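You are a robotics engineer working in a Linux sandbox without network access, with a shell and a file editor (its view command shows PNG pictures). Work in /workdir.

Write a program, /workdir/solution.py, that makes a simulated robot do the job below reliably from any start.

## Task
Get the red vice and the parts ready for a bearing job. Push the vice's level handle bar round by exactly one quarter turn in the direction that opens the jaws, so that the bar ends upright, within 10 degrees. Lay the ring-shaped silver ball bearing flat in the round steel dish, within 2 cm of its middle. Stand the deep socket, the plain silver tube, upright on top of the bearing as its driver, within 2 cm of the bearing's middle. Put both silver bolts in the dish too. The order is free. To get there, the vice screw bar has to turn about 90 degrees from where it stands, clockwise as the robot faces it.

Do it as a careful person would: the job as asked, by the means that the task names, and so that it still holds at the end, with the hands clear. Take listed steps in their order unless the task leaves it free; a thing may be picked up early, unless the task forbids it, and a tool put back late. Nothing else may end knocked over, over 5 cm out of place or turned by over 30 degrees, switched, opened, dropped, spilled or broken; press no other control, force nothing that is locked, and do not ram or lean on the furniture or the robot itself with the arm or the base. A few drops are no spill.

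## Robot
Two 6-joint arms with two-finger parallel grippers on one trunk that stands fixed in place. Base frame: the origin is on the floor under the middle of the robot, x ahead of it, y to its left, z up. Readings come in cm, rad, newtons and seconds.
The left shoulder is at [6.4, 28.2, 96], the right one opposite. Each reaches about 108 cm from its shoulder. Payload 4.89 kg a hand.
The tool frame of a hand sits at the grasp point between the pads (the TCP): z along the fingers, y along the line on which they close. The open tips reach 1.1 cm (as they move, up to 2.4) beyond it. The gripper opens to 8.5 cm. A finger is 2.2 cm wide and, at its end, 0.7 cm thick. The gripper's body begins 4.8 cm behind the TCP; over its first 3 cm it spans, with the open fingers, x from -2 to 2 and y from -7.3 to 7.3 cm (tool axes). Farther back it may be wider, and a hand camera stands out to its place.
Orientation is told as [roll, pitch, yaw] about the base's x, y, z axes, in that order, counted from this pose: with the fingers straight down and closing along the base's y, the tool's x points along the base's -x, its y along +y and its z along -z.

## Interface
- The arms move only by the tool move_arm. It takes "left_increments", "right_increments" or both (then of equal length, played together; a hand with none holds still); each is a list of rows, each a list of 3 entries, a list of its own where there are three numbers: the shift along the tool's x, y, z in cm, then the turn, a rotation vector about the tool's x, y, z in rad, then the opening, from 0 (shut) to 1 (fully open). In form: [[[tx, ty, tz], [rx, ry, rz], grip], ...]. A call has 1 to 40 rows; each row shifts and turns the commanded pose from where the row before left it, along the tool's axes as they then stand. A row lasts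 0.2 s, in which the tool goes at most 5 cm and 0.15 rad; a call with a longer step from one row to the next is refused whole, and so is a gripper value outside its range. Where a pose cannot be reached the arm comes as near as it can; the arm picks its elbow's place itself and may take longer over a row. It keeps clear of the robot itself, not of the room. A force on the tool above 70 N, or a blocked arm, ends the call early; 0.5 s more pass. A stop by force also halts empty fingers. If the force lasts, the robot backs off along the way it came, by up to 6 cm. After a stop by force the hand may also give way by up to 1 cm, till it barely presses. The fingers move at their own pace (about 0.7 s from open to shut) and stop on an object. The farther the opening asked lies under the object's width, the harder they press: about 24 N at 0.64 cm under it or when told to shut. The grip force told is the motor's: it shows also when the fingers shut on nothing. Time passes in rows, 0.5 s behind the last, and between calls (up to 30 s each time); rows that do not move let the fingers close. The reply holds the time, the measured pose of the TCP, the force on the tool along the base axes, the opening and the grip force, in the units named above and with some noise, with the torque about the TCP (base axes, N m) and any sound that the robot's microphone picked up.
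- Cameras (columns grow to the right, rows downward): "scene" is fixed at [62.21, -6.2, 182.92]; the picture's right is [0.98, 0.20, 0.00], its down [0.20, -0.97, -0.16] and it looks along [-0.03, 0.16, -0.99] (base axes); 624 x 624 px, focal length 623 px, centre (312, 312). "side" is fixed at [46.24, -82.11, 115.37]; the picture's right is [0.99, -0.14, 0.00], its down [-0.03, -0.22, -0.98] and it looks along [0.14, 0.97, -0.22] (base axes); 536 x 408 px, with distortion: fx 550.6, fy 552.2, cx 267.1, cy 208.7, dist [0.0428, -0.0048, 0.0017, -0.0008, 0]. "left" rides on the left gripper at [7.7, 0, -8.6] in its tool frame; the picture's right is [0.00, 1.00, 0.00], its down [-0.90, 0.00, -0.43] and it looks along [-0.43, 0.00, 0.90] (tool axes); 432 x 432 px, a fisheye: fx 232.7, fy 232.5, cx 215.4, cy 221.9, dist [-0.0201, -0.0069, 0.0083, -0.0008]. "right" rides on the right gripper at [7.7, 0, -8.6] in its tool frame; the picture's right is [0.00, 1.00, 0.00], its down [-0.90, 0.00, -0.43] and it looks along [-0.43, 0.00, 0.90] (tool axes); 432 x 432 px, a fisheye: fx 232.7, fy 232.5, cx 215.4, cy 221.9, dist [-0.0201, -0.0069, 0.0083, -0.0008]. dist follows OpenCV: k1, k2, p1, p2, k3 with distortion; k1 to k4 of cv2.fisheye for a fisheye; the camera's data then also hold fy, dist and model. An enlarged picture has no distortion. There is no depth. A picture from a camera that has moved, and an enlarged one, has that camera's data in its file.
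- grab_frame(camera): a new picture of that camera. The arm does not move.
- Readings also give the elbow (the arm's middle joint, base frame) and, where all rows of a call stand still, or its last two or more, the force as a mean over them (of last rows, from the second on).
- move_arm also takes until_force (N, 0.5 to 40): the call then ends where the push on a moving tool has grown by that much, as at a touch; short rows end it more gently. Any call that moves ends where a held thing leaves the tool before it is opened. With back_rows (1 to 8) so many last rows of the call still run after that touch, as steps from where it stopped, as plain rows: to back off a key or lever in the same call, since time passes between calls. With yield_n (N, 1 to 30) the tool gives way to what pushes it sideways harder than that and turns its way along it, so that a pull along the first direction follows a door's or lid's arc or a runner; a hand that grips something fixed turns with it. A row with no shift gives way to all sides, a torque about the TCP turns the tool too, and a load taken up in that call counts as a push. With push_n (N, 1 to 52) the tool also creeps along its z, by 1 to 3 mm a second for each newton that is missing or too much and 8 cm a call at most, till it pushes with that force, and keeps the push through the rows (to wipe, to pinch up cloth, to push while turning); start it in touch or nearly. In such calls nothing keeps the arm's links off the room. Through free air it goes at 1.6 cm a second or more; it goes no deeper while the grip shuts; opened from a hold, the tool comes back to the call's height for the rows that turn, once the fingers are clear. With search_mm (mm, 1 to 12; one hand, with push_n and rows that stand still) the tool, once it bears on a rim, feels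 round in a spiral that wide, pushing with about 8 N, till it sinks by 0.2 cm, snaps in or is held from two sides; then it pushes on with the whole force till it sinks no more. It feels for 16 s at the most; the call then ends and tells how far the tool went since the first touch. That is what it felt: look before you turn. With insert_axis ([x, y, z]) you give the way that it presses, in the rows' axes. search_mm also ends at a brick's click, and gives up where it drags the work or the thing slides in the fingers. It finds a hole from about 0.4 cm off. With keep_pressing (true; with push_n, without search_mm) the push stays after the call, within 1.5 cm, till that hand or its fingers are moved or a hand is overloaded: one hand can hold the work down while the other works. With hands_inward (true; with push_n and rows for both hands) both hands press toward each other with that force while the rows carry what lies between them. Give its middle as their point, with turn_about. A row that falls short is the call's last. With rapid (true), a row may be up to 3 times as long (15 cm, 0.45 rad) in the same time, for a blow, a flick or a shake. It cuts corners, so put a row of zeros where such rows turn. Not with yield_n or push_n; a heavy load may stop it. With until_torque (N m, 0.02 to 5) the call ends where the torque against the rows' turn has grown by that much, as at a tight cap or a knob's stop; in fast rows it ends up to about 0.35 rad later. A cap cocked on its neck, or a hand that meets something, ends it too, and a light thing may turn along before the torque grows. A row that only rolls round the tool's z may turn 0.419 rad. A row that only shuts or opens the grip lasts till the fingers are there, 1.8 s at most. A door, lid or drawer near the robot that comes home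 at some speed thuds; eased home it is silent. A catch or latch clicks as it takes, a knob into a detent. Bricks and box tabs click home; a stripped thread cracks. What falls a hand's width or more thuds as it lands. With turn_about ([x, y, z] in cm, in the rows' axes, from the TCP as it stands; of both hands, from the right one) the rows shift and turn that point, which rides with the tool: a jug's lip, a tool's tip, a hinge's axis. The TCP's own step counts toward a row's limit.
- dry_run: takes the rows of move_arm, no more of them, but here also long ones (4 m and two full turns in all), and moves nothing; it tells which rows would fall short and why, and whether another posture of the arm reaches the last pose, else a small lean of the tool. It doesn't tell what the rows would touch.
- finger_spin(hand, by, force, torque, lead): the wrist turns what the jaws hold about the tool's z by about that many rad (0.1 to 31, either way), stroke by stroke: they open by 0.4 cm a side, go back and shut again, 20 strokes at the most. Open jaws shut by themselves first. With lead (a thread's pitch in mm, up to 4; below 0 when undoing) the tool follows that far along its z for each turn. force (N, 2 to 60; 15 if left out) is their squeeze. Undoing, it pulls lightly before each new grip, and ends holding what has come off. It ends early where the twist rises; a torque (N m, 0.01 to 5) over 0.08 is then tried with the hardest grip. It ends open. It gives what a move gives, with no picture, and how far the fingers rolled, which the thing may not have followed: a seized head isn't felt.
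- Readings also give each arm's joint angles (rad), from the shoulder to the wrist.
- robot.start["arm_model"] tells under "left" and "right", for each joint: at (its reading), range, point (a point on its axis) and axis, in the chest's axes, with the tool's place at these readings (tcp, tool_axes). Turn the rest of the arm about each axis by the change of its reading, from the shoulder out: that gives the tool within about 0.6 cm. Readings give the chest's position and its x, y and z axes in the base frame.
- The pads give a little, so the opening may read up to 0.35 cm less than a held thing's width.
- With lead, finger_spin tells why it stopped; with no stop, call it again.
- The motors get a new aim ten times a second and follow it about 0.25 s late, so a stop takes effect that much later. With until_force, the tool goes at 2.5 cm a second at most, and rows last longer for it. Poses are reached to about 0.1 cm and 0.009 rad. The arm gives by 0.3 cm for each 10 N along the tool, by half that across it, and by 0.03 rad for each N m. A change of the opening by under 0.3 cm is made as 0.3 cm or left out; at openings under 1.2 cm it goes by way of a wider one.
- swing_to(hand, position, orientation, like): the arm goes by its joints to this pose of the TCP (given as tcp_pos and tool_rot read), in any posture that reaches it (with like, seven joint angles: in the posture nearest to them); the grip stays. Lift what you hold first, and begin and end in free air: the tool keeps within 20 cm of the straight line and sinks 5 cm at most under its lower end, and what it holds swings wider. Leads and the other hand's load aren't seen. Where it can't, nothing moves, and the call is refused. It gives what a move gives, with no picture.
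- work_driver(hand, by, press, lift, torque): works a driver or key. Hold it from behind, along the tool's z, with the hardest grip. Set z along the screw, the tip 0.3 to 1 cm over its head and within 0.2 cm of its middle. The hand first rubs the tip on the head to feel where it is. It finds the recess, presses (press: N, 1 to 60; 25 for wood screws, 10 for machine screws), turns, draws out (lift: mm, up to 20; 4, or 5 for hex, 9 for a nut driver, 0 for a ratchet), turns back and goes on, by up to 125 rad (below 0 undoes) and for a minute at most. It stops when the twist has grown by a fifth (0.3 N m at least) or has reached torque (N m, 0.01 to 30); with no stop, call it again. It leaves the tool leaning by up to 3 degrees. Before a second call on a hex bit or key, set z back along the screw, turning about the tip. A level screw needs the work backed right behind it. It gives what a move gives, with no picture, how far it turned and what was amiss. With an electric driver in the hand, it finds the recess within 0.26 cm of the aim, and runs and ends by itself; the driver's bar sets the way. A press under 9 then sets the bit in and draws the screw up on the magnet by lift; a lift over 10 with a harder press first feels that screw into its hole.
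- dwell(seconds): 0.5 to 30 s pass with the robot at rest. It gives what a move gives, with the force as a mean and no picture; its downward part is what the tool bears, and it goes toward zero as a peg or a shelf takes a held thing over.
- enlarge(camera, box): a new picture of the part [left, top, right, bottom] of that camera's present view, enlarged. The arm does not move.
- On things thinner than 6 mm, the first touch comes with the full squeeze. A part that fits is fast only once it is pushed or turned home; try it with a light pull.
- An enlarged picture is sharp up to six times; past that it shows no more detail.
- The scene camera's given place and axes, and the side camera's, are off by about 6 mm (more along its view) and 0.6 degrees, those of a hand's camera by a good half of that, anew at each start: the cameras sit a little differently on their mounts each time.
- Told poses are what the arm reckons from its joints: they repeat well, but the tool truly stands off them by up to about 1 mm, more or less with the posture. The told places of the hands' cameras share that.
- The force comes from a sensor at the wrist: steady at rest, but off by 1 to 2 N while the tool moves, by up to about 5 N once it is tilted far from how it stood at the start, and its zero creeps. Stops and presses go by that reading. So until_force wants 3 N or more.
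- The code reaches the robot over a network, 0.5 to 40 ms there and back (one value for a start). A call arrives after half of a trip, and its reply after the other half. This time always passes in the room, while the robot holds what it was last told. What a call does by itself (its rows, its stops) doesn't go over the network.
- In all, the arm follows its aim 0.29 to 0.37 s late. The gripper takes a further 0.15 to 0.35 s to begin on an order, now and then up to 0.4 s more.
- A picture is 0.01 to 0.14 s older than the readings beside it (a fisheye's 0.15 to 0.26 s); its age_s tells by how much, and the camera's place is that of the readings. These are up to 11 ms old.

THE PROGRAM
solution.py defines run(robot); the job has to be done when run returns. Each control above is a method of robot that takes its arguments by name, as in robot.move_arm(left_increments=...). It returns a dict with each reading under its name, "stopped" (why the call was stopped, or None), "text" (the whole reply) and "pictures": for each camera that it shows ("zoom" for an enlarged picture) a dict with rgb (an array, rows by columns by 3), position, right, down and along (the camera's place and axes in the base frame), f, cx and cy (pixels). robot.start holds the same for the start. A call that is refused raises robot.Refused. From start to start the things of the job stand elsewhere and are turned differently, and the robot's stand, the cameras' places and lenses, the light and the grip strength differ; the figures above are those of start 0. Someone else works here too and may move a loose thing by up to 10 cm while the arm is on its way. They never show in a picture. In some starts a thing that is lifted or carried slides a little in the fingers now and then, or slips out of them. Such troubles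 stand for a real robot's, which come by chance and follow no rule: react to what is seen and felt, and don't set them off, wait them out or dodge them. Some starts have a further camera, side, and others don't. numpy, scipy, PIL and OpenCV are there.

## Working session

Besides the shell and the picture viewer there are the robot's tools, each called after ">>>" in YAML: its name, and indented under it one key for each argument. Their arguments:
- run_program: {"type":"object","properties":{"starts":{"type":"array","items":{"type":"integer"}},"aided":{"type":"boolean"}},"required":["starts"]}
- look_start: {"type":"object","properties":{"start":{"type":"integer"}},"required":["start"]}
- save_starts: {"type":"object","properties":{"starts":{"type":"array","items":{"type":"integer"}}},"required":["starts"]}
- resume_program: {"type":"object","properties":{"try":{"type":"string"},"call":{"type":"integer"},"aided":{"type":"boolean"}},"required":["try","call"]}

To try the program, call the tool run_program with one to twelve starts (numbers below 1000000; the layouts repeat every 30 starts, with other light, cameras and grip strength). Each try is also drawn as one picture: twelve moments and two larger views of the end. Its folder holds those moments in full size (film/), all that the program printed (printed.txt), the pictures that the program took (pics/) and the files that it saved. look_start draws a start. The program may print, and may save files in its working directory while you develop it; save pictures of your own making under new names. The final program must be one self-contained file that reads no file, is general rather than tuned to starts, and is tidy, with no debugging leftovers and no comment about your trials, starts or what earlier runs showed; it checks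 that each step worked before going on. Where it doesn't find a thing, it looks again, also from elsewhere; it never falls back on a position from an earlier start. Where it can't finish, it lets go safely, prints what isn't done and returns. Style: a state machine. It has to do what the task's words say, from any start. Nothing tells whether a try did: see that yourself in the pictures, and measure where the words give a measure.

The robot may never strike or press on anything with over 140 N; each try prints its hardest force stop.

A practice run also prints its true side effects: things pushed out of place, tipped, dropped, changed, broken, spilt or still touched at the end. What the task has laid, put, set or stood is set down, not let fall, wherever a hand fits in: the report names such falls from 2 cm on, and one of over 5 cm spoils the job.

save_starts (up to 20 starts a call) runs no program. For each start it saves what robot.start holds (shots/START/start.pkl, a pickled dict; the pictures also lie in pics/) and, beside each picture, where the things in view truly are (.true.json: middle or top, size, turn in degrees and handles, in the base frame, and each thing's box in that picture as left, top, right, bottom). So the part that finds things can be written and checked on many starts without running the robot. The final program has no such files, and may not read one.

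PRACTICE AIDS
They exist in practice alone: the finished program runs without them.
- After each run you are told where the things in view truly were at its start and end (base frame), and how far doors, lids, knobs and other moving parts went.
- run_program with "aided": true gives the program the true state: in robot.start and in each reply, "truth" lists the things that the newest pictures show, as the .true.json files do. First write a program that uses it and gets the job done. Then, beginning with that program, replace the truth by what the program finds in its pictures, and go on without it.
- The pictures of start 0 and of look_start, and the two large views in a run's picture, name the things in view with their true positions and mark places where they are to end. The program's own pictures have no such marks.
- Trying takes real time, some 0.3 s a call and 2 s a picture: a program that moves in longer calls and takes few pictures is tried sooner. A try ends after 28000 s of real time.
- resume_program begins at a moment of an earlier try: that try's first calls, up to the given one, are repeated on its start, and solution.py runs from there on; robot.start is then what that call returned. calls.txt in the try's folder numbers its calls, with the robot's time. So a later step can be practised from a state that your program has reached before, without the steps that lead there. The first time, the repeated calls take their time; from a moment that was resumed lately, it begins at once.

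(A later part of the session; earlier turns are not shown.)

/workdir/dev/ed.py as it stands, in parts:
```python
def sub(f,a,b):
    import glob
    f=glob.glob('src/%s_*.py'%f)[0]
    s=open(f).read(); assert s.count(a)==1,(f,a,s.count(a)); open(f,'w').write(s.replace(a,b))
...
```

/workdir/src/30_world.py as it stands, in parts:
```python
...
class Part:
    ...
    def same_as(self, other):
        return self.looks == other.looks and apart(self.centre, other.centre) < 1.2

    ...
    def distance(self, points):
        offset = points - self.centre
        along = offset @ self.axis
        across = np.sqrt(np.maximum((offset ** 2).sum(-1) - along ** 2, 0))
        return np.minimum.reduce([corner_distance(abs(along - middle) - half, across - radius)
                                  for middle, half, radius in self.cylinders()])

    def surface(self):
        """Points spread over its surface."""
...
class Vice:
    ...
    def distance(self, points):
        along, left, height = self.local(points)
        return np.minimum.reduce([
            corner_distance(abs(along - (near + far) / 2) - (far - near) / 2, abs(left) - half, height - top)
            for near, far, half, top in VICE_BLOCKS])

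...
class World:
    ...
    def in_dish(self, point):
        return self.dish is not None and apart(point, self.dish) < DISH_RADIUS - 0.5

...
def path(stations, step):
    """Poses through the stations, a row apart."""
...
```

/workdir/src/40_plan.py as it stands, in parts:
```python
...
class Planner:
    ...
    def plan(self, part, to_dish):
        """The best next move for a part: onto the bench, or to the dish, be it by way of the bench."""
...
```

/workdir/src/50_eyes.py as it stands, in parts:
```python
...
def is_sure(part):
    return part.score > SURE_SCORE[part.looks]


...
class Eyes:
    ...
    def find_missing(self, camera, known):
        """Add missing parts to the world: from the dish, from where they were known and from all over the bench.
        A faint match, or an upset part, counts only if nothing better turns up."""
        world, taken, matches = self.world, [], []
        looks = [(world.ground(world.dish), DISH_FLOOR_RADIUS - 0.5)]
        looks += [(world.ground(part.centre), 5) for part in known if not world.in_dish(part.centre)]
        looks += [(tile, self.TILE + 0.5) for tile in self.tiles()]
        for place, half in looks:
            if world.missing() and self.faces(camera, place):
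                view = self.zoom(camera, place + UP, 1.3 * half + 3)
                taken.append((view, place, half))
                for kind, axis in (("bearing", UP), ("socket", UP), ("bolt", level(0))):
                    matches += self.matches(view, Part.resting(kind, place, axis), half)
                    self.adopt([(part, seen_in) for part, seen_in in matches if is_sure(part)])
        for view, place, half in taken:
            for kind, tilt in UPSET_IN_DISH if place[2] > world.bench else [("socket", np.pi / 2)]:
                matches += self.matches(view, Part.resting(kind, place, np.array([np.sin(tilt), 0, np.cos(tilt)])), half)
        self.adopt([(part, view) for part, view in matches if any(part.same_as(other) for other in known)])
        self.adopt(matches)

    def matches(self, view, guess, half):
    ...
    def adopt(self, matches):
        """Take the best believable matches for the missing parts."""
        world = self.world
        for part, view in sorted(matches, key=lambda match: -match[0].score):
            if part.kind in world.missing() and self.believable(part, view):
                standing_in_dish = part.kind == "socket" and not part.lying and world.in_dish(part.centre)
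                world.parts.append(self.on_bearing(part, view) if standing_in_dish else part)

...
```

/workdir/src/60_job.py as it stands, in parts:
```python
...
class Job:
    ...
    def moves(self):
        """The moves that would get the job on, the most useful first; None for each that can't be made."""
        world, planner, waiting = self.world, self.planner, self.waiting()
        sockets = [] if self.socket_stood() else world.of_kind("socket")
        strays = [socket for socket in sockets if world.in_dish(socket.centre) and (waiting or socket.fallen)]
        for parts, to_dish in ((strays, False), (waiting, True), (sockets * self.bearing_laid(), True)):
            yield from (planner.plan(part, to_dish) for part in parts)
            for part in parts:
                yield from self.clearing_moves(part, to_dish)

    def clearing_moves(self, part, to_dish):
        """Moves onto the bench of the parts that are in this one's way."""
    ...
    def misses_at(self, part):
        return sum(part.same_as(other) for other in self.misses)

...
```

View /tmp/c.png

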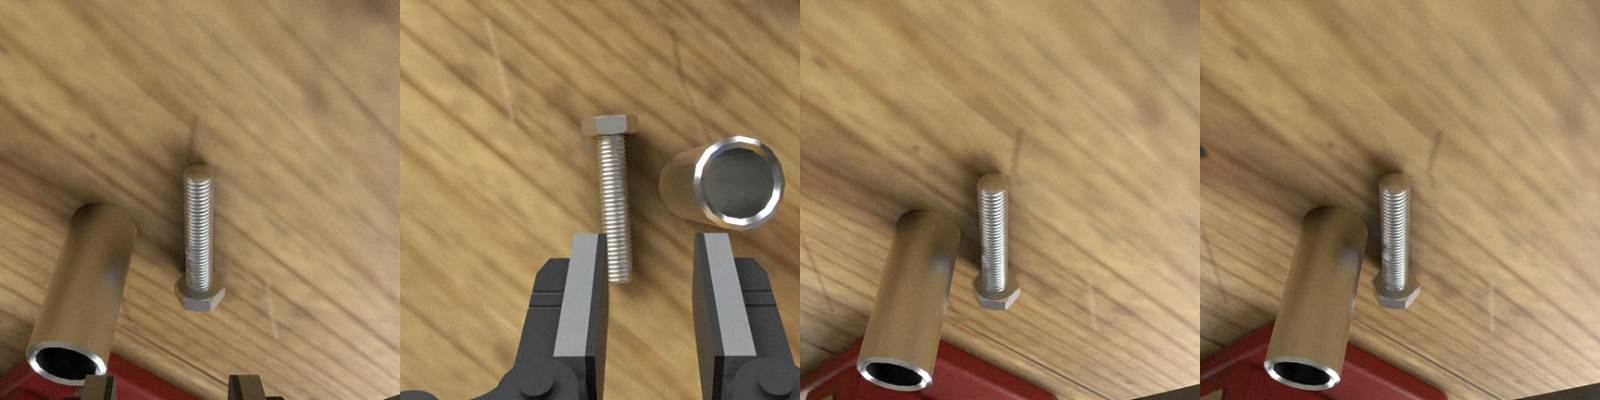

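```bash
cd /workdir && for s in 92 93 94 96 97; do echo == $s; grep -v '^      pic' runs/020_start$s/log.txt | grep -B3 -A2 -E '^(grasp>survey|approach>survey)' | cut -c1-230; done; grep -v '^      pic' runs/020_start97/log.txt | tail -45 | cut -c1-220
```

```text
== 92
survey>choose [282 cpu 74] dish[90.87, 24.61] bolt[94.47, 22.46, 82.17] h53 s0.49 socket[63.17, -8.3, 82.92] h0 s0.74 bearing[83.19, 4.46, 80.52] h0 s0.72 bolt[88.37, 27.46, 82.17] h-130 s0.36
choose>approach [282 cpu 74] left bearing[83.19, 4.46, 80.52] h0 s0.72 DISH [83.19, 4.46, 82.38, 0.0, 0.0, -0.52] open 5.7 -> [90.87, 24.61, 83.78, 0.0, 0.0, -0.52] cost 0.5
approach>grasp [295 cpu 74] bearing[83.19, 4.51, 80.52] h0 s0.64 | truth 
grasp>survey [307 cpu 74] w 5.71
survey>choose [332 cpu 97] dish[90.87, 24.61] bolt[94.42, 22.41, 82.17] h53 s0.49 socket[63.17, -8.3, 82.92] h0 s0.74 bearing[78.09, 0.16, 80.52] h0 s0.76 bolt[88.32, 27.46, 82.17] h-130 s0.38
choose>approach [332 cpu 97] left bearing[78.09, 0.16, 80.52] h0 s0.76 DISH [78.09, 0.16, 82.38, 0.0, 0.0, -0.52] open 5.7 -> [90.87, 24.61, 83.78, 0.0, 0.0, -0.52] cost 0.5
== 93
turn_bar>survey [118 cpu 21] 
survey>choose [121 cpu 25] dish[89.36, 21.1] bearing[73.16, -31.0, 80.6] h0 s0.62 bolt[72.46, -11.0, 80.85] h-113 s0.50 socket[82.68, -26.45, 83.0] h0 s0.80 bolt[82.83, -9.15, 80.85] h-140 s0.54
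choose>approach [121 cpu 35] left bolt[72.46, -11.0, 80.85] h-113 s0.50 DISH [72.46, -11.0, 82.65, 0.0, 0.0, -1.97] open 2.7 -> [86.34, 20.29, 84.13, -0.21, 0.0, -1.31] cost 1.3
approach>survey [143 cpu 35] bolt[72.46, -11.0, 80.85] h-113 s0.50 | truth 
survey>choose [148 cpu 40] dish[89.36, 21.1] bearing[73.11, -31.0, 80.6] h0 s0.64 bolt[72.46, -11.0, 80.85] h-113 s0.50 socket[82.68, -26.45, 83.0] h0 s0.80 bolt[82.83, -9.15, 80.85] h-140 s0.54
choose>approach [148 cpu 46] left bolt[72.46, -11.0, 80.85] h-113 s0.50 DISH [72.46, -11.0, 82.65, 0.0, 0.0, 1.17] open 2.7 -> [86.66, 22.66, 84.13, 0.21, 0.0, 1.05] cost 1.4
== 94
survey>choose [182 cpu 42] dish[86.16, 4.96] bolt[89.56, 4.01, 82.21] h73 s0.53 bearing[85.45, -29.17, 80.56] h0 s0.75 socket[84.35, -15.42, 82.96] h0 s0.79 bolt[94.85, -16.87, 80.81] h142 s0.51
choose>approach [182 cpu 42] right bolt[94.85, -16.87, 80.81] h142 s0.51 DISH [94.3, -16.64, 82.94, 0.07, -0.26, -0.65] open 2.7 -> [83.24, 5.99, 84.3, 0.21, -0.26, 1.05] cost 2.1
approach>grasp [194 cpu 43] bolt[94.75, -16.67, 80.81] h142 s0.38 | truth 
grasp>survey [205 cpu 43] w 2.67
survey>choose [211 cpu 46] dish[86.16, 4.96] bolt[89.56, 4.01, 82.21] h73 s0.53 bearing[85.45, -29.17, 80.56] h0 s0.76 socket[84.35, -15.42, 82.96] h0 s0.78 bolt[94.25, -11.27, 80.81] h-43 s0.43
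choose>approach [211 cpu 48] right bolt[94.25, -11.27, 80.81] h-43 s0.43 DISH [93.88, -11.12, 82.9, 0.07, -0.17, -0.75] open 2.7 -> [82.9, 5.45, 84.29, 0.1, -0.17, 1.31] cost 2.3
== 96
survey>choose [274 cpu 57] dish[86.47, 31.39] bolt[88.32, 28.44, 82.2] h29 s0.51 bolt[82.87, 33.39, 82.2] h-113 s0.43 socket[70.62, -26.77, 82.95] h0 s0.80 bearing[68.92, 1.13, 80.55] h0 s0.82
choose>approach [274 cpu 57] left bearing[68.92, 1.13, 80.55] h0 s0.82 DISH [68.83, 0.79, 82.57, 0.0, 0.17, -1.83] open 5.7 -> [86.72, 31.14, 83.97, 0.0, 0.17, -0.79] cost 1.4
approach>grasp [283 cpu 57] bearing[68.97, 1.18, 80.55] h0 s0.71 | truth 
grasp>survey [295 cpu 57] w 5.70
survey>choose [300 cpu 59] dish[86.47, 31.39] bolt[88.32, 28.44, 82.2] h29 s0.51 bolt[82.87, 33.39, 82.2] h-113 s0.42 socket[70.62, -26.77, 82.95] h0 s0.80 bearing[66.64, -4.89, 80.55] h0 s0.79
choose>approach [300 cpu 60] left bearing[66.64, -4.89, 80.55] h0 s0.79 DISH [66.76, -5.01, 82.5, 0.0, 0.09, -0.79] open 5.7 -> [86.59, 31.27, 83.9, 0.0, 0.09, -0.79] cost 0.7
== 97
survey>choose [176 cpu 40] dish[83.6, 4.99] bolt[86.7, 6.64, 82.28] h-56 s0.62 bearing[64.11, -22.41, 80.63] h0 s0.71 socket[71.61, -15.71, 83.03] h0 s0.80 bolt[81.78, -17.91, 80.88] h97 s0.59
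choose>approach [176 cpu 44] right bolt[81.78, -17.91, 80.88] h97 s0.59 DISH [81.74, -17.57, 82.83, 0.0, -0.17, -1.45] open 2.7 -> [81.59, 2.33, 84.22, -0.1, -0.17, -0.79] cost 1.9
approach>grasp [190 cpu 44] bolt[81.88, -17.81, 80.88] h97 s0.46 | truth 
grasp>survey [201 cpu 44] w 2.66
survey>choose [205 cpu 54] dish[83.6, 4.99] bolt[86.7, 6.64, 82.28] h-56 s0.62 bearing[64.11, -22.41, 80.63] h0 s0.70 socket[71.61, -15.71, 83.03] h0 s0.80 bolt[77.68, -10.97, 80.88] h92 s0.57
choose>approach [205 cpu 57] left bolt[77.68, -10.97, 80.88] h92 s0.57 DISH [77.67, -10.81, 82.76, 0.0, -0.09, -1.52] open 2.7 -> [80.82, 3.57, 84.24, -0.21, -0.09, -1.05] cost 1.3
aim>set_down [238 cpu 57] bolt[77.83, -11.07, 80.88] h92 s0.40 | truth 
    stop left stopped in row 17 (left hand): TOUCH; the commanded pose now lies on t err [0.06, -0.04, 0.76] w 0.97 F [-0.2, 0.6, 0.2]
set_down>survey [250 cpu 57] 
survey>choose [255 cpu 58] dish[83.6, 4.99] bolt[86.7, 6.69, 82.28] h-56 s0.61 bolt[80.2, 3.19, 82.28] h117 s0.57 bearing[64.11, -22.41, 80.63] h0 s0.70 socket[71.61, -15.71, 83.03] h0 s0.80
choose>approach [255 cpu 59] right bearing[64.11, -22.41, 80.63] h0 s0.70 DISH [63.95, -22.45, 82.58, 0.0, -0.09, 0.26] open 5.7 -> [83.45, 4.9, 83.98, 0.0, -0.09, 0.52] cost 0.5
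approach>grasp [262 cpu 59] bearing[64.06, -22.36, 80.63] h0 s0.62 | truth 
grasp>carry [271 cpu 59] w 3.96
carry>aim [277 cpu 59] 
aim>set_down [277 cpu 59] bearing[64.06, -22.36, 80.63] h0 s0.62 | truth 
    stop right stopped in row 17 (right hand): TOUCH; the commanded pose now lies on  err [0.03, -0.01, 0.89] w 3.96 F [0.3, 0.3, 1.1]
set_down>survey [288 cpu 59] 
survey>choose [293 cpu 60] dish[83.6, 4.99] bearing[83.55, 5.09, 82.03] h0 s0.74 bolt[86.7, 6.69, 82.28] h-56 s0.63 bolt[80.2, 3.14, 82.28] h117 s0.60 socket[71.61, -15.71, 83.03] h0 s0.80
choose>approach [293 cpu 60] left socket[71.61, -15.71, 83.03] h0 s0.80 DISH [71.61, -15.71, 84.63, 0.0, 0.0, -0.79] open 4.2 -> [83.55, 5.09, 87.23, 0.0, 0.0, -0.79] cost 0.1
approach>grasp [302 cpu 60] socket[71.66, -15.76, 83.03] h0 s0.76 | truth 
    stop left stopped in row 7 (left hand): the held thing left the tool; the comman err [-0.01, 0.02, -0.01] w 0.0 F [0.2, 0.6, -0.4]
grasp>carry [311 cpu 60] w 0.00
carry>recover [311 cpu 60] 
recover>survey [314 cpu 60] 
survey>choose [319 cpu 81] dish[83.6, 4.99] bearing[83.55, 5.09, 82.03] h0 s0.75 bolt[86.7, 6.69, 82.28] h-56 s0.63 bolt[80.2, 3.14, 82.28] h117 s0.59 socket~[71.85, -20.08, 81.28] h-93 s0.68
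choose>approach [319 cpu 81] right socket~[71.85, -20.08, 81.28] h-93 s0.68 bench [71.76, -21.89, 82.86, 0.0, -0.52, 1.52] open 4.2 -> [71.53, -15.97, 84.84, 0.0, 1.05, -0.52] cost 0.5
approach>grasp [346 cpu 81] socket~[71.85, -20.23, 81.28] h-93 s0.61 | truth 
    stop right stopped in row 6 (right hand): the held thing left the tool; the comma err [-0.05, -0.01, -0.13] w 0.0 F [1.2, 1.9, 1.9]
grasp>carry [355 cpu 81] w 0.00
carry>recover [355 cpu 81] 
recover>survey [357 cpu 81] 
survey>choose [362 cpu 100] dish[83.6, 4.99] bearing[83.55, 5.09, 82.03] h0 s0.75 bolt[86.7, 6.69, 82.28] h-56 s0.63 bolt[80.2, 3.14, 82.28] h117 s0.60 socket~[71.8, -20.43, 81.28] h87 s0.69
choose>approach [362 cpu 100] left socket~[71.8, -20.43, 81.28] h87 s0.69 bench [71.91, -18.44, 82.83, 0.0, -0.61, -1.62] open 4.2 -> [68.81, -13.96, 85.01, 0.0, 0.96, -2.62] cost 0.5
approach>choose [389 cpu 100] socket~[71.8, -20.43, 81.28] h87 s0.69 | truth 
choose>approach [389 cpu 101] right socket~[71.9, -20.53, 81.28] h-93 s0.38 bench [71.81, -22.34, 82.86, 0.0, -0.52, 1.52] open 4.2 -> [71.53, -15.97, 84.84, 0.0, 1.05, -0.52] cost 0.5
approach>grasp [401 cpu 101] socket~[71.8, -20.63, 81.28] h-93 s0.61 | truth 
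grasp>carry [411 cpu 101] w 2.30
carry>set_down [418 cpu 101] 
    stop right stopped in row 33 (right hand): TOUCH; the commanded pose now lies on  err [0.04, 0.07, 2.06] w 2.3 F [-0.4, 0.5, 1.0]
set_down>survey [432 cpu 101] 
survey>choose [436 cpu 102] dish[83.6, 4.99] bearing[83.55, 5.09, 82.03] h0 s0.74 bolt[86.7, 6.69, 82.28] h-56 s0.62 bolt[80.2, 3.14, 82.28] h117 s0.60 socket[70.05, -15.01, 83.03] h0 s0.80
choose>approach [436 cpu 102] left socket[70.05, -15.01, 83.03] h0 s0.80 DISH [70.05, -15.01, 84.63, 0.0, 0.0, -0.79] open 4.2 -> [83.55, 5.09, 87.23, 0.0, 0.0, -0.79] cost 0.1
approach>grasp [445 cpu 103] socket[70.1, -15.06, 83.03] h0 s0.75 | truth 
grasp>carry [454 cpu 103] w 2.48
carry>aim [459 cpu 103] 
aim>set_down [459 cpu 103] socket[70.1, -15.06, 83.03] h0 s0.75 | truth 
    stop left stopped in row 7 (left hand): TOUCH; the commanded pose now lies on th err [0.04, -0.12, 0.89] w 2.48 F [0.3, 1.1, 0.5]
set_down>survey [477 cpu 103] 
survey>choose [481 cpu 104] dish[83.6, 4.99] bearing[83.5, 5.14, 82.03] h0 s0.53 socket[83.5, 4.89, 85.63] h0 s0.79 bolt[80.2, 3.19, 82.28] h117 s0.60 bolt[86.75, 6.69, 82.28] h-56 s0.48
choose>finish [481 cpu 104] 
finish>None [481 cpu 104] 
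```

View /workdir/runs/020_start91/film.png

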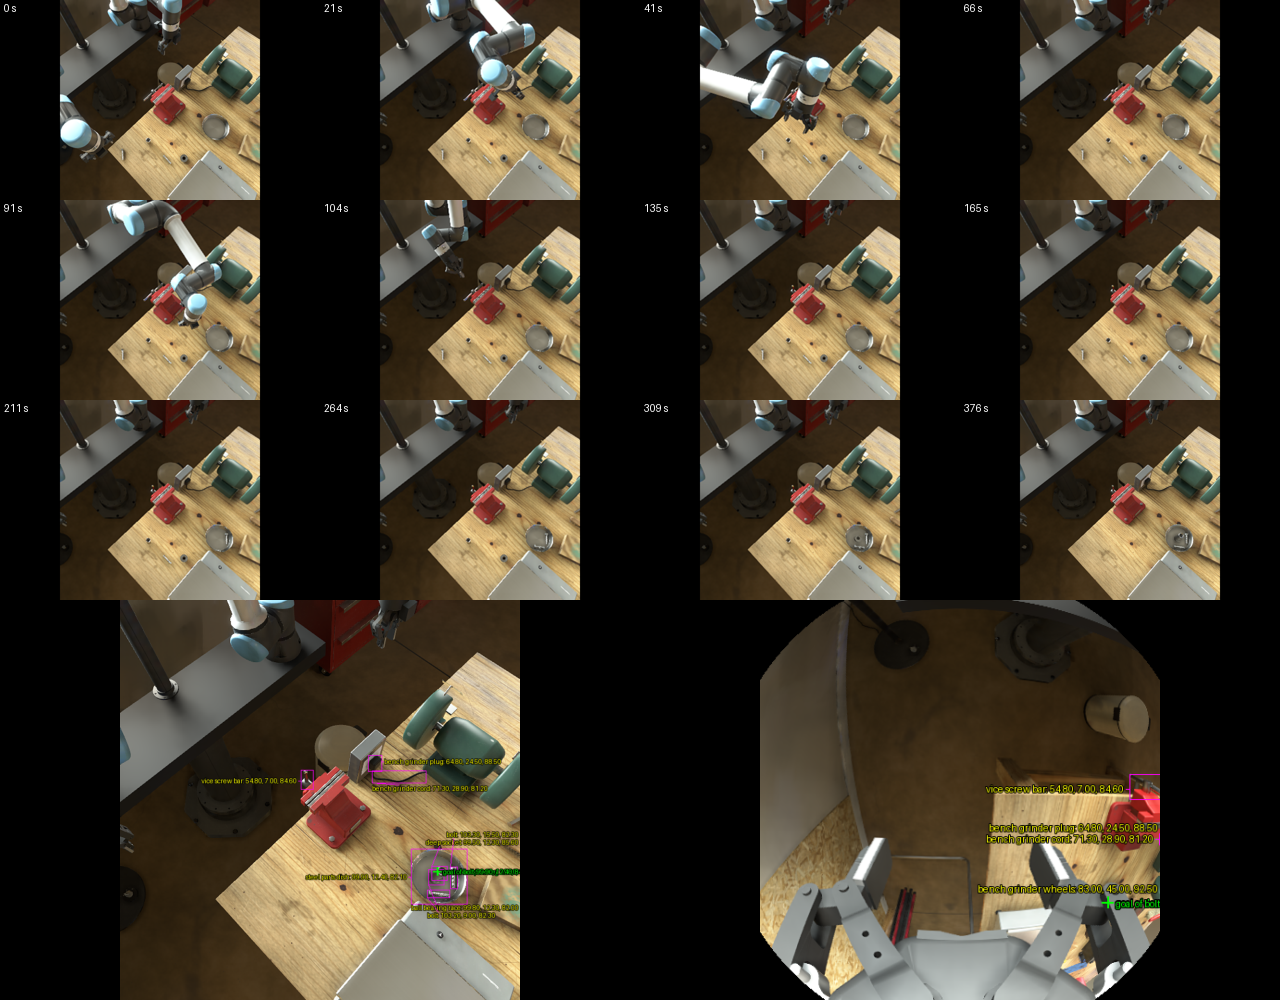

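```bash
cd /workdir && cat dev/ed.py dev/build.sh && python - <<'E'
import sys; sys.path.insert(0,'dev')
from ed import *
sub('50','''        self.adopt([(part, view) for part, view in matches if any(part.same_as(other) for other in known)])
        self.adopt(matches)
''','''        expected = [(part, view) for part, view in matches if any(part.same_as(other) for other in known)]
        self.adopt(expected)
        unclear = {part.kind for part, _ in expected if is_sure(part) and part.kind == "socket"}
        self.adopt([(part, view) for part, view in matches if part.kind not in unclear])
''')
E
grep -n "unclear" -B18 -A3 src/50_eyes.py
```

```text
def sub(f,a,b):
    import glob
    f=glob.glob('src/%s_*.py'%f)[0]
    s=open(f).read(); assert s.count(a)==1,(f,a,s.count(a)); open(f,'w').write(s.replace(a,b))
def between(f,a,b,new):
    import glob
    f=glob.glob('src/%s_*.py'%f)[0]
    s=open(f).read(); i=s.index(a); j=s.index(b,i) if b else len(s); open(f,'w').write(s[:i]+new+s[j:])
#!/bin/bash
# dev/build.sh [inject file]
cd /workdir
if [ -n "$1" ]; then python - "$1" <<'P'
import sys,glob
s=''.join(open(f).read() for f in sorted(glob.glob('src/*.py')))+open('dev/trace.py').read().replace('#INJECT',open(sys.argv[1]).read())
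open('solution.py','w').write(s)
P
else cat src/*.py dev/trace.py > solution.py; fi
python -c "import ast;ast.parse(open('solution.py').read())" && echo built
244-        """Add missing parts to the world: from the dish, from where they were known and from all over the bench.
245-        A faint match, or an upset part, counts only if nothing better turns up."""
246-        world, taken, matches = self.world, [], []
247-        looks = [(world.ground(world.dish), DISH_FLOOR_RADIUS - 0.5)]
248-        looks += [(world.ground(part.centre), 5) for part in known if not world.in_dish(part.centre)]
249-        looks += [(tile, self.TILE + 0.5) for tile in self.tiles()]
250-        for place, half in looks:
251-            if world.missing() and self.faces(camera, place):
252-                view = self.zoom(camera, place + UP, 1.3 * half + 3)
253-                taken.append((view, place, half))
254-                for kind, axis in (("bearing", UP), ("socket", UP), ("bolt", level(0))):
255-                    matches += self.matches(view, Part.resting(kind, place, axis), half)
256-                    self.adopt([(part, seen_in) for part, seen_in in matches if is_sure(part)])
257-        for view, place, half in taken:
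258-            for kind, tilt in UPSET_IN_DISH if place[2] > world.bench else [("socket", np.pi / 2)]:
259-                matches += self.matches(view, Part.resting(kind, place, np.array([np.sin(tilt), 0, np.cos(tilt)])), half)
260-        expected = [(part, view) for part, view in matches if any(part.same_as(other) for other in known)]
261-        self.adopt(expected)
262:        unclear = {part.kind for part, _ in expected if is_sure(part) and part.kind == "socket"}
263:        self.adopt([(part, view) for part, view in matches if part.kind not in unclear])
264-
265-    def matches(self, view, guess, half):
266-        """Matches (part, view) within half (cm) of the guess, if a part of its kind is missing."""
```

```bash
cd /workdir && python - <<'E'
import sys; sys.path.insert(0,'dev')
from ed import *
sub('50','''        unclear = {part.kind for part, _ in expected if is_sure(part) and part.kind == "socket"}
''','''        # From straight above, the socket on the bearing looks like its inner ring: the next camera has to tell.
        unclear = {part.kind for part, _ in expected if part.kind == "socket" and is_sure(part)}
''')
sub('60','''            yield from (planner.plan(part, to_dish) for part in parts)
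            for part in parts:
                yield from self.clearing_moves(part, to_dish)
''','''            yield from (planner.plan(other, False) for part in parts for other in self.crowding_parts(part))
            yield from (planner.plan(part, to_dish) for part in parts)
            for part in parts:
                yield from self.clearing_moves(part, to_dish)

    def crowding_parts(self, part):
        """The parts on the bench close beside this one, if it has been missed more often than they."""
        return [other for other in self.world.parts if other.distance(part.surface()).min() < 2
                and not self.world.in_dish(other.centre) and self.misses_at(other) < self.misses_at(part)]
''')
E
dev/build.sh; cat dev/seq.py | head -50
```

```text
built
import sys; sys.path.insert(0,'dev')
from env import *
RUN={7:'013_start45',12:'013_start17',17:'012_start12'}
def sim(vy,dish,parts=None,seed=0,verbose=False,run=None,placed=()):
    rng=np.random.default_rng(seed)
    parts=parts or [('bolt',84,vy-24,rng.uniform(0,360)),('bolt',70,vy-30,rng.uniform(0,360)),('socket',92,vy-32),('bearing',79,vy-33)]
    w,arms,pl=env(run or RUN[vy],vy,dish,parts)
    solid=w.clutter.distances<0; solid[...,23:]=False; w.clutter.distances=ndimage.distance_transform_edt(~solid)-.5
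    j=Job.__new__(Job); j.world,j.planner,j.arms,j.tries,j.placed=w,pl,arms,Counter(),set(placed); out=[]; t0=time.time()
    while j.choose()==j.approach and len(out)<14:
        m=j.move; out.append('%s%s%s%.0f'%(m.arm.name[0],m.part.kind[:2]+{'ACROSS':'','STAND_UP':'^','ENDWISE':'='}[m.style.name],'>' if m.to_dish else '_',m.cost))
        if verbose: print(m.part.kind,show(m),'|',why(m.arm,w,m.place,m.part.width+.8,ignore=[m.part]))
        p=m.hold.part_at(m.place); g=w.ground(p.centre)+np.r_[rng.normal(0,.15,2),0]
        j.placed.discard(p.kind)
        if m.to_dish: j.placed.add(p.kind)
        if p.kind=='socket' and m.to_dish: g[2]+=1.2
        w.parts[w.parts.index(m.part)]=Part.resting(p.kind,g,level(heading_of(p.axis)+rng.normal(0,.04)) if p.lying else UP)
    ok=j.socket_stood() and not j.waiting()
    return ('ok  ' if ok else 'FAIL')+' '+' '.join(out)+' %.0fs'%(time.time()-t0)
if __name__=='__main__':
    for vy,x,dy in eval(sys.argv[1]): print(vy,x,dy,sim(vy,[x,vy+dy],seed=x+int(dy),verbose=len(sys.argv)>2),flush=True)
```

>>> run_program:
  starts: [99,100,102,103,104,105,106,107,108,109]

```text
start 99: the program ran to its end; ended at 288 s after 149 calls; force stops 0; side effects: none; picture: runs/021_start99/film.png
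truly, at the start (base frame, cm): vice screw bar middle [55.0, 7.0, 84.6], turned to 0.0 degrees (shut 0.0, open 200.0); ball bearing race middle [89.4, -28.6, 80.6], turned -44.0 degrees; steel parts dish middle [84.7, 6.4, 82.1], turned -59.0 degrees; deep socket middle [84.1, -11.9, 83.0], turned 97.0 degrees; bolt middle [92.2, -10.2, 80.9], turned -157.0 degrees; bolt middle [78.4, -11.8, 80.9], turned 179.0 degrees; bench grinder plug middle [64.8, 24.5, 88.5], turned 90.0 degrees; vice jaw middle [62.5, 7.0, 87.0], slid to 0.0 (shut 0.0, open 8.0); bench grinder cord middle [71.3, 28.9, 81.2]; bench grinder wheels middle [83.0, 45.0, 92.5], turned to 0.0 degrees (shut 0.0, open 180.0)
truly, at the end (base frame, cm): vice screw bar middle [54.8, 7.0, 84.6], turned to 91.1 degrees (shut 0.0, open 200.0); ball bearing race middle [84.7, 6.6, 82.0], turned 32.0 degrees; steel parts dish middle [84.7, 6.4, 82.1], turned -59.0 degrees; deep socket middle [85.1, 6.4, 85.6], turned 97.0 degrees; bolt middle [85.5, 3.2, 82.3], turned -167.0 degrees; bolt middle [83.8, 10.3, 82.3], turned -165.0 degrees; bench grinder plug middle [64.8, 24.5, 88.5], turned 90.0 degrees; bench grinder wheels middle [83.0, 45.0, 92.5], turned to 0.0 degrees (shut 0.0, open 180.0); bench grinder cord middle [71.3, 28.9, 81.2]
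truly, parts that move: vice screw bar turns from 0 (shut) to 200 (open) degrees: 0 at the start, 0 to 91.1 on the way, 91.1 at the end; vice jaw slides from 0 (shut) to 80 (open) mm: 0 at the start, 0 to 1.5 on the way, 1.5 at the end; bench grinder wheels turns from 0 (shut) to 180 (open) degrees: 0 at the start, 0 to 0 on the way, 0 at the end; shop scale tare button slides from 0 (shut) to 2 (open) mm: -0 at the start, -0 to -0 on the way, -0 at the end
The job is done.

start 100: the program ran to its end; ended at 344 s after 180 calls; force stops 0; side effects: none; picture: runs/021_start100/film.png
truly, at the start (base frame, cm): vice screw bar middle [55.0, 12.0, 84.6], turned to 0.0 degrees (shut 0.0, open 200.0); ball bearing race middle [90.8, -3.8, 80.6], turned -23.0 degrees; steel parts dish middle [86.9, 15.6, 82.1], turned 161.0 degrees; deep socket middle [76.9, -3.1, 83.0], turned -118.0 degrees; bolt middle [87.3, -19.6, 80.9], turned -9.0 degrees; bolt middle [70.5, -13.0, 80.9], turned 68.0 degrees; bench grinder plug middle [64.9, 29.5, 88.5], turned 90.0 degrees; vice jaw middle [62.5, 12.0, 87.0], slid to 0.0 (shut 0.0, open 8.0); bench grinder cord middle [71.3, 33.9, 81.2]; bench grinder wheels middle [83.0, 50.0, 92.5], turned to 0.0 degrees (shut 0.0, open 180.0)
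truly, at the end (base frame, cm): vice screw bar middle [54.8, 12.0, 84.6], turned to 91.0 degrees (shut 0.0, open 200.0); ball bearing race middle [86.9, 15.8, 82.0], turned 7.0 degrees; steel parts dish middle [86.9, 15.6, 82.1], turned 161.0 degrees; deep socket middle [87.0, 15.9, 85.6], turned -98.0 degrees; bolt middle [83.4, 17.7, 82.3], turned 64.0 degrees; bolt middle [90.3, 15.5, 81.9], turned 102.0 degrees; bench grinder plug middle [64.9, 29.5, 88.5], turned 90.0 degrees; bench grinder cord middle [71.3, 33.9, 81.2]; bench grinder wheels middle [83.0, 50.0, 92.5], turned to 0.0 degrees (shut 0.0, open 180.0); vice jaw middle [62.3, 12.0, 87.0], slid to 0.15 (shut 0.0, open 8.0)
truly, parts that move: vice screw bar turns from 0 (shut) to 200 (open) degrees: 0 at the start, 0 to 91 on the way, 91 at the end; vice jaw slides from 0 (shut) to 80 (open) mm: 0 at the start, 0 to 1.5 on the way, 1.5 at the end; bench grinder wheels turns from 0 (shut) to 180 (open) degrees: 0 at the start, 0 to 0 on the way, 0 at the end; shop scale tare button slides from 0 (shut) to 2 (open) mm: -0 at the start, -0 to -0 on the way, -0 at the end
The job is done.

start 102: the program ran to its end; ended at 307 s after 168 calls; force stops 0; side effects: none; picture: runs/021_start102/film.png
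truly, at the start (base frame, cm): vice screw bar middle [55.0, 17.0, 84.6], turned to 0.0 degrees (shut 0.0, open 200.0); ball bearing race middle [82.7, -0.5, 80.6], turned 178.0 degrees; steel parts dish middle [87.9, 26.2, 82.1], turned 113.0 degrees; deep socket middle [71.7, -22.6, 83.0], turned -142.0 degrees; bolt middle [71.0, 3.9, 80.9], turned 179.0 degrees; bolt middle [74.1, -10.0, 80.9], turned 145.0 degrees; bench grinder plug middle [64.9, 34.5, 88.5], turned 90.0 degrees; vice jaw middle [62.5, 17.0, 87.0], slid to 0.0 (shut 0.0, open 8.0); bench grinder cord middle [71.3, 38.9, 81.2]; bench grinder wheels middle [83.0, 55.0, 92.5], turned to 0.0 degrees (shut 0.0, open 180.0)
truly, at the end (base frame, cm): vice screw bar middle [54.8, 17.0, 84.6], turned to 89.2 degrees (shut 0.0, open 200.0); ball bearing race middle [87.9, 26.3, 82.0], turned -93.0 degrees; steel parts dish middle [87.9, 26.2, 82.1], turned 113.0 degrees; deep socket middle [87.7, 26.4, 85.6], turned -157.0 degrees; bolt middle [86.2, 22.8, 82.3], turned 149.0 degrees; bolt middle [89.9, 29.3, 82.3], turned 149.0 degrees; bench grinder plug middle [64.9, 34.5, 88.5], turned 90.0 degrees; vice jaw middle [62.3, 17.0, 87.0], slid to 0.15 (shut 0.0, open 8.0); bench grinder cord middle [71.3, 38.9, 81.2]; bench grinder wheels middle [83.0, 55.0, 92.5], turned to 0.0 degrees (shut 0.0, open 180.0)
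truly, parts that move: vice screw bar turns from 0 (shut) to 200 (open) degrees: 0 at the start, 0 to 89.2 on the way, 89.2 at the end; vice jaw slides from 0 (shut) to 80 (open) mm: 0 at the start, 0 to 1.5 on the way, 1.5 at the end; bench grinder wheels turns from 0 (shut) to 180 (open) degrees: 0 at the start, 0 to 0 on the way, 0 at the end; shop scale tare button slides from 0 (shut) to 2 (open) mm: -0 at the start, -0 to -0 on the way, -0 at the end
The job is done.

start 103: the program ran to its end; ended at 496 s after 247 calls; force stops 0; side effects: none; picture: runs/021_start103/film.png
truly, at the start (base frame, cm): vice screw bar middle [55.0, 12.0, 84.6], turned to 0.0 degrees (shut 0.0, open 200.0); ball bearing race middle [80.6, 7.2, 80.6], turned -88.0 degrees; steel parts dish middle [93.7, 24.6, 82.1], turned -6.0 degrees; deep socket middle [78.0, -14.6, 83.0], turned 72.0 degrees; bolt middle [91.9, -22.4, 80.9], turned 92.0 degrees; bolt middle [75.0, -27.0, 80.9], turned -68.0 degrees; bench grinder plug middle [64.9, 29.5, 88.5], turned 90.0 degrees; vice jaw middle [62.5, 12.0, 87.0], slid to 0.0 (shut 0.0, open 8.0); bench grinder cord middle [71.3, 33.9, 81.2]; bench grinder wheels middle [83.0, 50.0, 92.5], turned to 0.0 degrees (shut 0.0, open 180.0)
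truly, at the end (base frame, cm): vice screw bar middle [54.8, 12.0, 84.6], turned to 90.6 degrees (shut 0.0, open 200.0); ball bearing race middle [93.8, 24.6, 82.0], turned -43.0 degrees; steel parts dish middle [93.7, 24.6, 82.1], turned -6.0 degrees; deep socket middle [94.1, 24.8, 85.6], turned -4.0 degrees; bolt middle [92.0, 21.6, 82.0], turned 154.0 degrees; bolt middle [94.7, 28.5, 82.3], turned -9.0 degrees; bench grinder plug middle [64.9, 29.5, 88.5], turned 90.0 degrees; bench grinder cord middle [71.3, 33.9, 81.2]; bench grinder wheels middle [83.0, 50.0, 92.5], turned to 0.0 degrees (shut 0.0, open 180.0); vice jaw middle [62.3, 12.0, 87.0], slid to 0.15 (shut 0.0, open 8.0)
truly, parts that move: vice screw bar turns from 0 (shut) to 200 (open) degrees: 0 at the start, 0 to 90.6 on the way, 90.6 at the end; vice jaw slides from 0 (shut) to 80 (open) mm: 0 at the start, 0 to 1.5 on the way, 1.5 at the end; bench grinder wheels turns from 0 (shut) to 180 (open) degrees: 0 at the start, 0 to 0 on the way, 0 at the end; shop scale tare button slides from 0 (shut) to 2 (open) mm: -0 at the start, -0 to -0 on the way, -0 at the end
The job is done.

start 104: the program ran to its end; ended at 384 s after 205 calls; force stops 0; side effects: none; picture: runs/021_start104/film.png
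truly, at the start (base frame, cm): vice screw bar middle [55.0, 7.0, 84.6], turned to 0.0 degrees (shut 0.0, open 200.0); ball bearing race middle [63.8, -13.4, 80.6], turned 58.0 degrees; steel parts dish middle [86.2, 14.1, 82.1], turned -22.0 degrees; deep socket middle [79.8, -8.9, 83.0], turned -86.0 degrees; bolt middle [71.4, -10.3, 80.9], turned -100.0 degrees; bolt middle [75.9, -2.4, 80.9], turned 76.0 degrees; bench grinder plug middle [64.8, 24.5, 88.5], turned 90.0 degrees; bench grinder wheels middle [83.0, 45.0, 92.5], turned to 0.0 degrees (shut 0.0, open 180.0); bench grinder cord middle [71.3, 28.9, 81.2]; vice jaw middle [62.5, 7.0, 87.0], slid to 0.0 (shut 0.0, open 8.0)
truly, at the end (base frame, cm): vice screw bar middle [54.8, 7.0, 84.6], turned to 89.3 degrees (shut 0.0, open 200.0); ball bearing race middle [86.4, 14.2, 82.0], turned 88.0 degrees; steel parts dish middle [86.2, 14.1, 82.1], turned -22.0 degrees; deep socket middle [86.3, 14.3, 85.6], turned -86.0 degrees; bolt middle [89.7, 13.2, 82.3], turned -104.0 degrees; bolt middle [82.4, 17.0, 82.3], turned 55.0 degrees; bench grinder plug middle [64.8, 24.5, 88.5], turned 90.0 degrees; bench grinder wheels middle [83.0, 45.0, 92.5], turned to 0.0 degrees (shut 0.0, open 180.0); bench grinder cord middle [71.3, 28.9, 81.2]
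truly, parts that move: vice screw bar turns from 0 (shut) to 200 (open) degrees: 0 at the start, 0 to 89.3 on the way, 89.3 at the end; bench grinder wheels turns from 0 (shut) to 180 (open) degrees: 0 at the start, 0 to 0 on the way, 0 at the end; vice jaw slides from 0 (shut) to 80 (open) mm: 0 at the start, 0 to 1.5 on the way, 1.5 at the end; shop scale tare button slides from 0 (shut) to 2 (open) mm: -0 at the start, -0 to -0 on the way, -0 at the end
The job is done.

start 105: the program ran to its end; ended at 360 s after 178 calls; force stops 0; side effects: none; picture: runs/021_start105/film.png
truly, at the start (base frame, cm): vice screw bar middle [55.0, 7.0, 84.6], turned to 0.0 degrees (shut 0.0, open 200.0); ball bearing race middle [78.2, -14.5, 80.6], turned -104.0 degrees; steel parts dish middle [100.0, 18.7, 82.1], turned -92.0 degrees; deep socket middle [68.4, -5.3, 83.0], turned 121.0 degrees; bolt middle [86.2, -7.9, 80.9], turned -151.0 degrees; bolt middle [95.0, -5.9, 80.9], turned -42.0 degrees; bench grinder plug middle [64.8, 24.5, 88.5], turned 90.0 degrees; bench grinder cord middle [71.3, 28.9, 81.2]; vice jaw middle [62.5, 7.0, 87.0], slid to 0.0 (shut 0.0, open 8.0); bench grinder wheels middle [83.0, 45.0, 92.5], turned to 0.0 degrees (shut 0.0, open 180.0)
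truly, at the end (base frame, cm): vice screw bar middle [54.8, 7.0, 84.6], turned to 89.5 degrees (shut 0.0, open 200.0); ball bearing race middle [100.0, 18.7, 82.0], turned -59.0 degrees; steel parts dish middle [100.0, 18.7, 82.1], turned -92.0 degrees; deep socket middle [99.9, 18.9, 85.6], turned 61.0 degrees; bolt middle [100.5, 23.4, 82.3], turned 170.0 degrees; bolt middle [103.6, 15.6, 82.3], turned 47.0 degrees; bench grinder plug middle [64.8, 24.5, 88.5], turned 90.0 degrees; bench grinder wheels middle [83.0, 45.0, 92.5], turned to 0.0 degrees (shut 0.0, open 180.0); bench grinder cord middle [71.3, 28.9, 81.2]
truly, parts that move: vice screw bar turns from 0 (shut) to 200 (open) degrees: 0 at the start, 0 to 89.5 on the way, 89.5 at the end; vice jaw slides from 0 (shut) to 80 (open) mm: 0 at the start, 0 to 1.5 on the way, 1.5 at the end; bench grinder wheels turns from 0 (shut) to 180 (open) degrees: 0 at the start, 0 to 0 on the way, 0 at the end; shop scale tare button slides from 0 (shut) to 2 (open) mm: -0 at the start, -0 to -0 on the way, -0 at the end
The job is done.

start 106: the program ran to its end; ended at 288 s after 147 calls; force stops 0; side effects: none; picture: runs/021_start106/film.png
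truly, at the start (base frame, cm): vice screw bar middle [55.0, 12.0, 84.6], turned to 0.0 degrees (shut 0.0, open 200.0); ball bearing race middle [77.7, -12.6, 80.6], turned 159.0 degrees; steel parts dish middle [95.8, 25.2, 82.1], turned -114.0 degrees; deep socket middle [83.0, -0.9, 83.0], turned -26.0 degrees; bolt middle [88.8, 8.1, 80.9], turned 170.0 degrees; bolt middle [86.8, -19.4, 80.9], turned 147.0 degrees; bench grinder plug middle [64.9, 29.5, 88.5], turned 90.0 degrees; vice jaw middle [62.5, 12.0, 87.0], slid to 0.0 (shut 0.0, open 8.0); bench grinder cord middle [71.3, 33.9, 81.2]
truly, at the end (base frame, cm): vice screw bar middle [54.8, 12.0, 84.6], turned to 89.6 degrees (shut 0.0, open 200.0); ball bearing race middle [95.9, 25.0, 82.0], turned -115.0 degrees; steel parts dish middle [95.8, 25.2, 82.1], turned -114.0 degrees; deep socket middle [95.9, 25.0, 85.6], turned -23.0 degrees; bolt middle [95.0, 22.3, 82.3], turned 149.0 degrees; bolt middle [94.8, 29.1, 82.3], turned -170.0 degrees; bench grinder plug middle [64.9, 29.5, 88.5], turned 90.0 degrees; bench grinder cord middle [71.3, 33.9, 81.2]; bench grinder wheels middle [83.0, 50.0, 92.5], turned to 0.0 degrees (shut 0.0, open 180.0); vice jaw middle [62.3, 12.0, 87.0], slid to 0.15 (shut 0.0, open 8.0)
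truly, parts that move: vice screw bar turns from 0 (shut) to 200 (open) degrees: 0 at the start, 0 to 89.6 on the way, 89.6 at the end; vice jaw slides from 0 (shut) to 80 (open) mm: 0 at the start, 0 to 1.5 on the way, 1.5 at the end; bench grinder wheels turns from 0 (shut) to 180 (open) degrees: 0 at the start, 0 to 0 on the way, 0 at the end; shop scale tare button slides from 0 (shut) to 2 (open) mm: -0 at the start, -0 to -0 on the way, -0 at the end
The job is done.

start 107: the program ran to its end; ended at 433 s after 218 calls; force stops 0; side effects: none; picture: runs/021_start107/film.png
truly, at the start (base frame, cm): vice screw bar middle [55.0, 12.0, 84.6], turned to 0.0 degrees (shut 0.0, open 200.0); ball bearing race middle [68.3, -20.6, 80.6], turned -21.0 degrees; steel parts dish middle [89.5, 29.4, 82.1], turned 26.0 degrees; deep socket middle [77.3, -5.5, 83.0], turned 117.0 degrees; bolt middle [83.2, -24.7, 80.9], turned 78.0 degrees; bolt middle [82.2, 4.4, 80.9], turned 12.0 degrees; bench grinder plug middle [64.8, 29.5, 88.5], turned 90.0 degrees; vice jaw middle [62.5, 12.0, 87.0], slid to 0.0 (shut 0.0, open 8.0); bench grinder cord middle [71.3, 33.9, 81.2]; bench grinder wheels middle [83.0, 50.0, 92.5], turned to 0.0 degrees (shut 0.0, open 180.0)
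truly, at the end (base frame, cm): vice screw bar middle [54.8, 12.0, 84.6], turned to 89.3 degrees (shut 0.0, open 200.0); ball bearing race middle [89.5, 29.2, 82.0], turned -35.0 degrees; steel parts dish middle [89.5, 29.4, 82.1], turned 26.0 degrees; deep socket middle [89.6, 29.2, 85.6], turned 119.0 degrees; bolt middle [91.5, 26.2, 82.0], turned -142.0 degrees; bolt middle [88.6, 33.0, 82.3], turned 15.0 degrees; bench grinder plug middle [64.8, 29.5, 88.5], turned 90.0 degrees; bench grinder cord middle [71.3, 33.9, 81.2]; bench grinder wheels middle [83.0, 50.0, 92.5], turned to 0.0 degrees (shut 0.0, open 180.0); vice jaw middle [62.3, 12.0, 87.0], slid to 0.15 (shut 0.0, open 8.0)
truly, parts that move: vice screw bar turns from 0 (shut) to 200 (open) degrees: 0 at the start, 0 to 89.3 on the way, 89.3 at the end; vice jaw slides from 0 (shut) to 80 (open) mm: 0 at the start, 0 to 1.5 on the way, 1.5 at the end; bench grinder wheels turns from 0 (shut) to 180 (open) degrees: 0 at the start, 0 to 0 on the way, 0 at the end; shop scale tare button slides from 0 (shut) to 2 (open) mm: -0 at the start, -0 to -0 on the way, -0 at the end
The job is done.

start 108: the program ran to its end; ended at 349 s after 168 calls; force stops 0; side effects: none; picture: runs/021_start108/film.png
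truly, at the start (base frame, cm): vice screw bar middle [55.0, 12.0, 84.6], turned to 0.0 degrees (shut 0.0, open 200.0); ball bearing race middle [90.1, -3.0, 80.6], turned -60.0 degrees; steel parts dish middle [88.1, 25.1, 82.1], turned 120.0 degrees; deep socket middle [71.0, -24.9, 83.0], turned -150.0 degrees; bolt middle [65.1, -8.5, 80.9], turned -170.0 degrees; bolt middle [92.9, -22.1, 80.9], turned -5.0 degrees; bench grinder plug middle [64.8, 29.5, 88.5], turned 90.0 degrees; vice jaw middle [62.5, 12.0, 87.0], slid to 0.0 (shut 0.0, open 8.0); bench grinder cord middle [71.3, 33.9, 81.2]; bench grinder wheels middle [83.0, 50.0, 92.5], turned to 0.0 degrees (shut 0.0, open 180.0)
truly, at the end (base frame, cm): vice screw bar middle [54.8, 12.0, 84.6], turned to 91.0 degrees (shut 0.0, open 200.0); ball bearing race middle [88.2, 24.8, 82.0], turned 75.0 degrees; steel parts dish middle [88.1, 25.1, 82.1], turned 120.0 degrees; deep socket middle [88.1, 24.8, 85.6], turned -152.0 degrees; bolt middle [87.2, 28.7, 82.3], turned -165.0 degrees; bolt middle [89.2, 21.4, 82.3], turned 14.0 degrees; bench grinder plug middle [64.8, 29.5, 88.5], turned 90.0 degrees; bench grinder cord middle [71.3, 33.9, 81.2]; bench grinder wheels middle [83.0, 50.0, 92.5], turned to 0.0 degrees (shut 0.0, open 180.0); vice jaw middle [62.3, 12.0, 87.0], slid to 0.15 (shut 0.0, open 8.0)
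truly, parts that move: vice screw bar turns from 0 (shut) to 200 (open) degrees: 0 at the start, 0 to 91 on the way, 91 at the end; vice jaw slides from 0 (shut) to 80 (open) mm: 0 at the start, 0 to 1.5 on the way, 1.5 at the end; bench grinder wheels turns from 0 (shut) to 180 (open) degrees: 0 at the start, 0 to 0 on the way, 0 at the end; shop scale tare button slides from 0 (shut) to 2 (open) mm: -0 at the start, -0 to -0 on the way, -0 at the end
The job is done.

start 109: the program ran to its end; ended at 317 s after 168 calls; force stops 0; side effects: none; picture: runs/021_start109/film.png
truly, at the start (base frame, cm): vice screw bar middle [55.0, 17.0, 84.6], turned to 0.0 degrees (shut 0.0, open 200.0); ball bearing race middle [64.1, 4.5, 80.6], turned 178.0 degrees; steel parts dish middle [87.7, 18.7, 82.1], turned -11.0 degrees; deep socket middle [84.5, 4.1, 83.0], turned -80.0 degrees; bolt middle [86.4, -3.2, 80.9], turned -17.0 degrees; bolt middle [79.1, -17.4, 80.9], turned 164.0 degrees; bench grinder plug middle [64.8, 34.5, 88.5], turned 90.0 degrees; vice jaw middle [62.5, 17.0, 87.0], slid to 0.0 (shut 0.0, open 8.0); bench grinder cord middle [71.3, 38.9, 81.2]; bench grinder wheels middle [83.0, 55.0, 92.5], turned to 0.0 degrees (shut 0.0, open 180.0)
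truly, at the end (base frame, cm): vice screw bar middle [54.8, 17.0, 84.6], turned to 90.1 degrees (shut 0.0, open 200.0); ball bearing race middle [87.7, 18.7, 82.0], turned 163.0 degrees; steel parts dish middle [87.7, 18.7, 82.1], turned -11.0 degrees; deep socket middle [87.7, 18.7, 85.6], turned -81.0 degrees; bolt middle [88.6, 22.2, 82.3], turned -15.0 degrees; bolt middle [86.9, 15.3, 82.3], turned 162.0 degrees; bench grinder plug middle [64.8, 34.5, 88.5], turned 90.0 degrees; vice jaw middle [62.3, 17.0, 87.0], slid to 0.15 (shut 0.0, open 8.0); bench grinder cord middle [71.3, 38.9, 81.2]; bench grinder wheels middle [83.0, 55.0, 92.5], turned to 0.0 degrees (shut 0.0, open 180.0)
truly, parts that move: vice screw bar turns from 0 (shut) to 200 (open) degrees: 0 at the start, 0 to 90.1 on the way, 90.1 at the end; vice jaw slides from 0 (shut) to 80 (open) mm: 0 at the start, 0 to 1.5 on the way, 1.5 at the end; bench grinder wheels turns from 0 (shut) to 180 (open) degrees: 0 at the start, 0 to 0 on the way, 0 at the end; shop scale tare button slides from 0 (shut) to 2 (open) mm: -0 at the start, -0 to -0 on the way, -0 at the end
The job is done.
```

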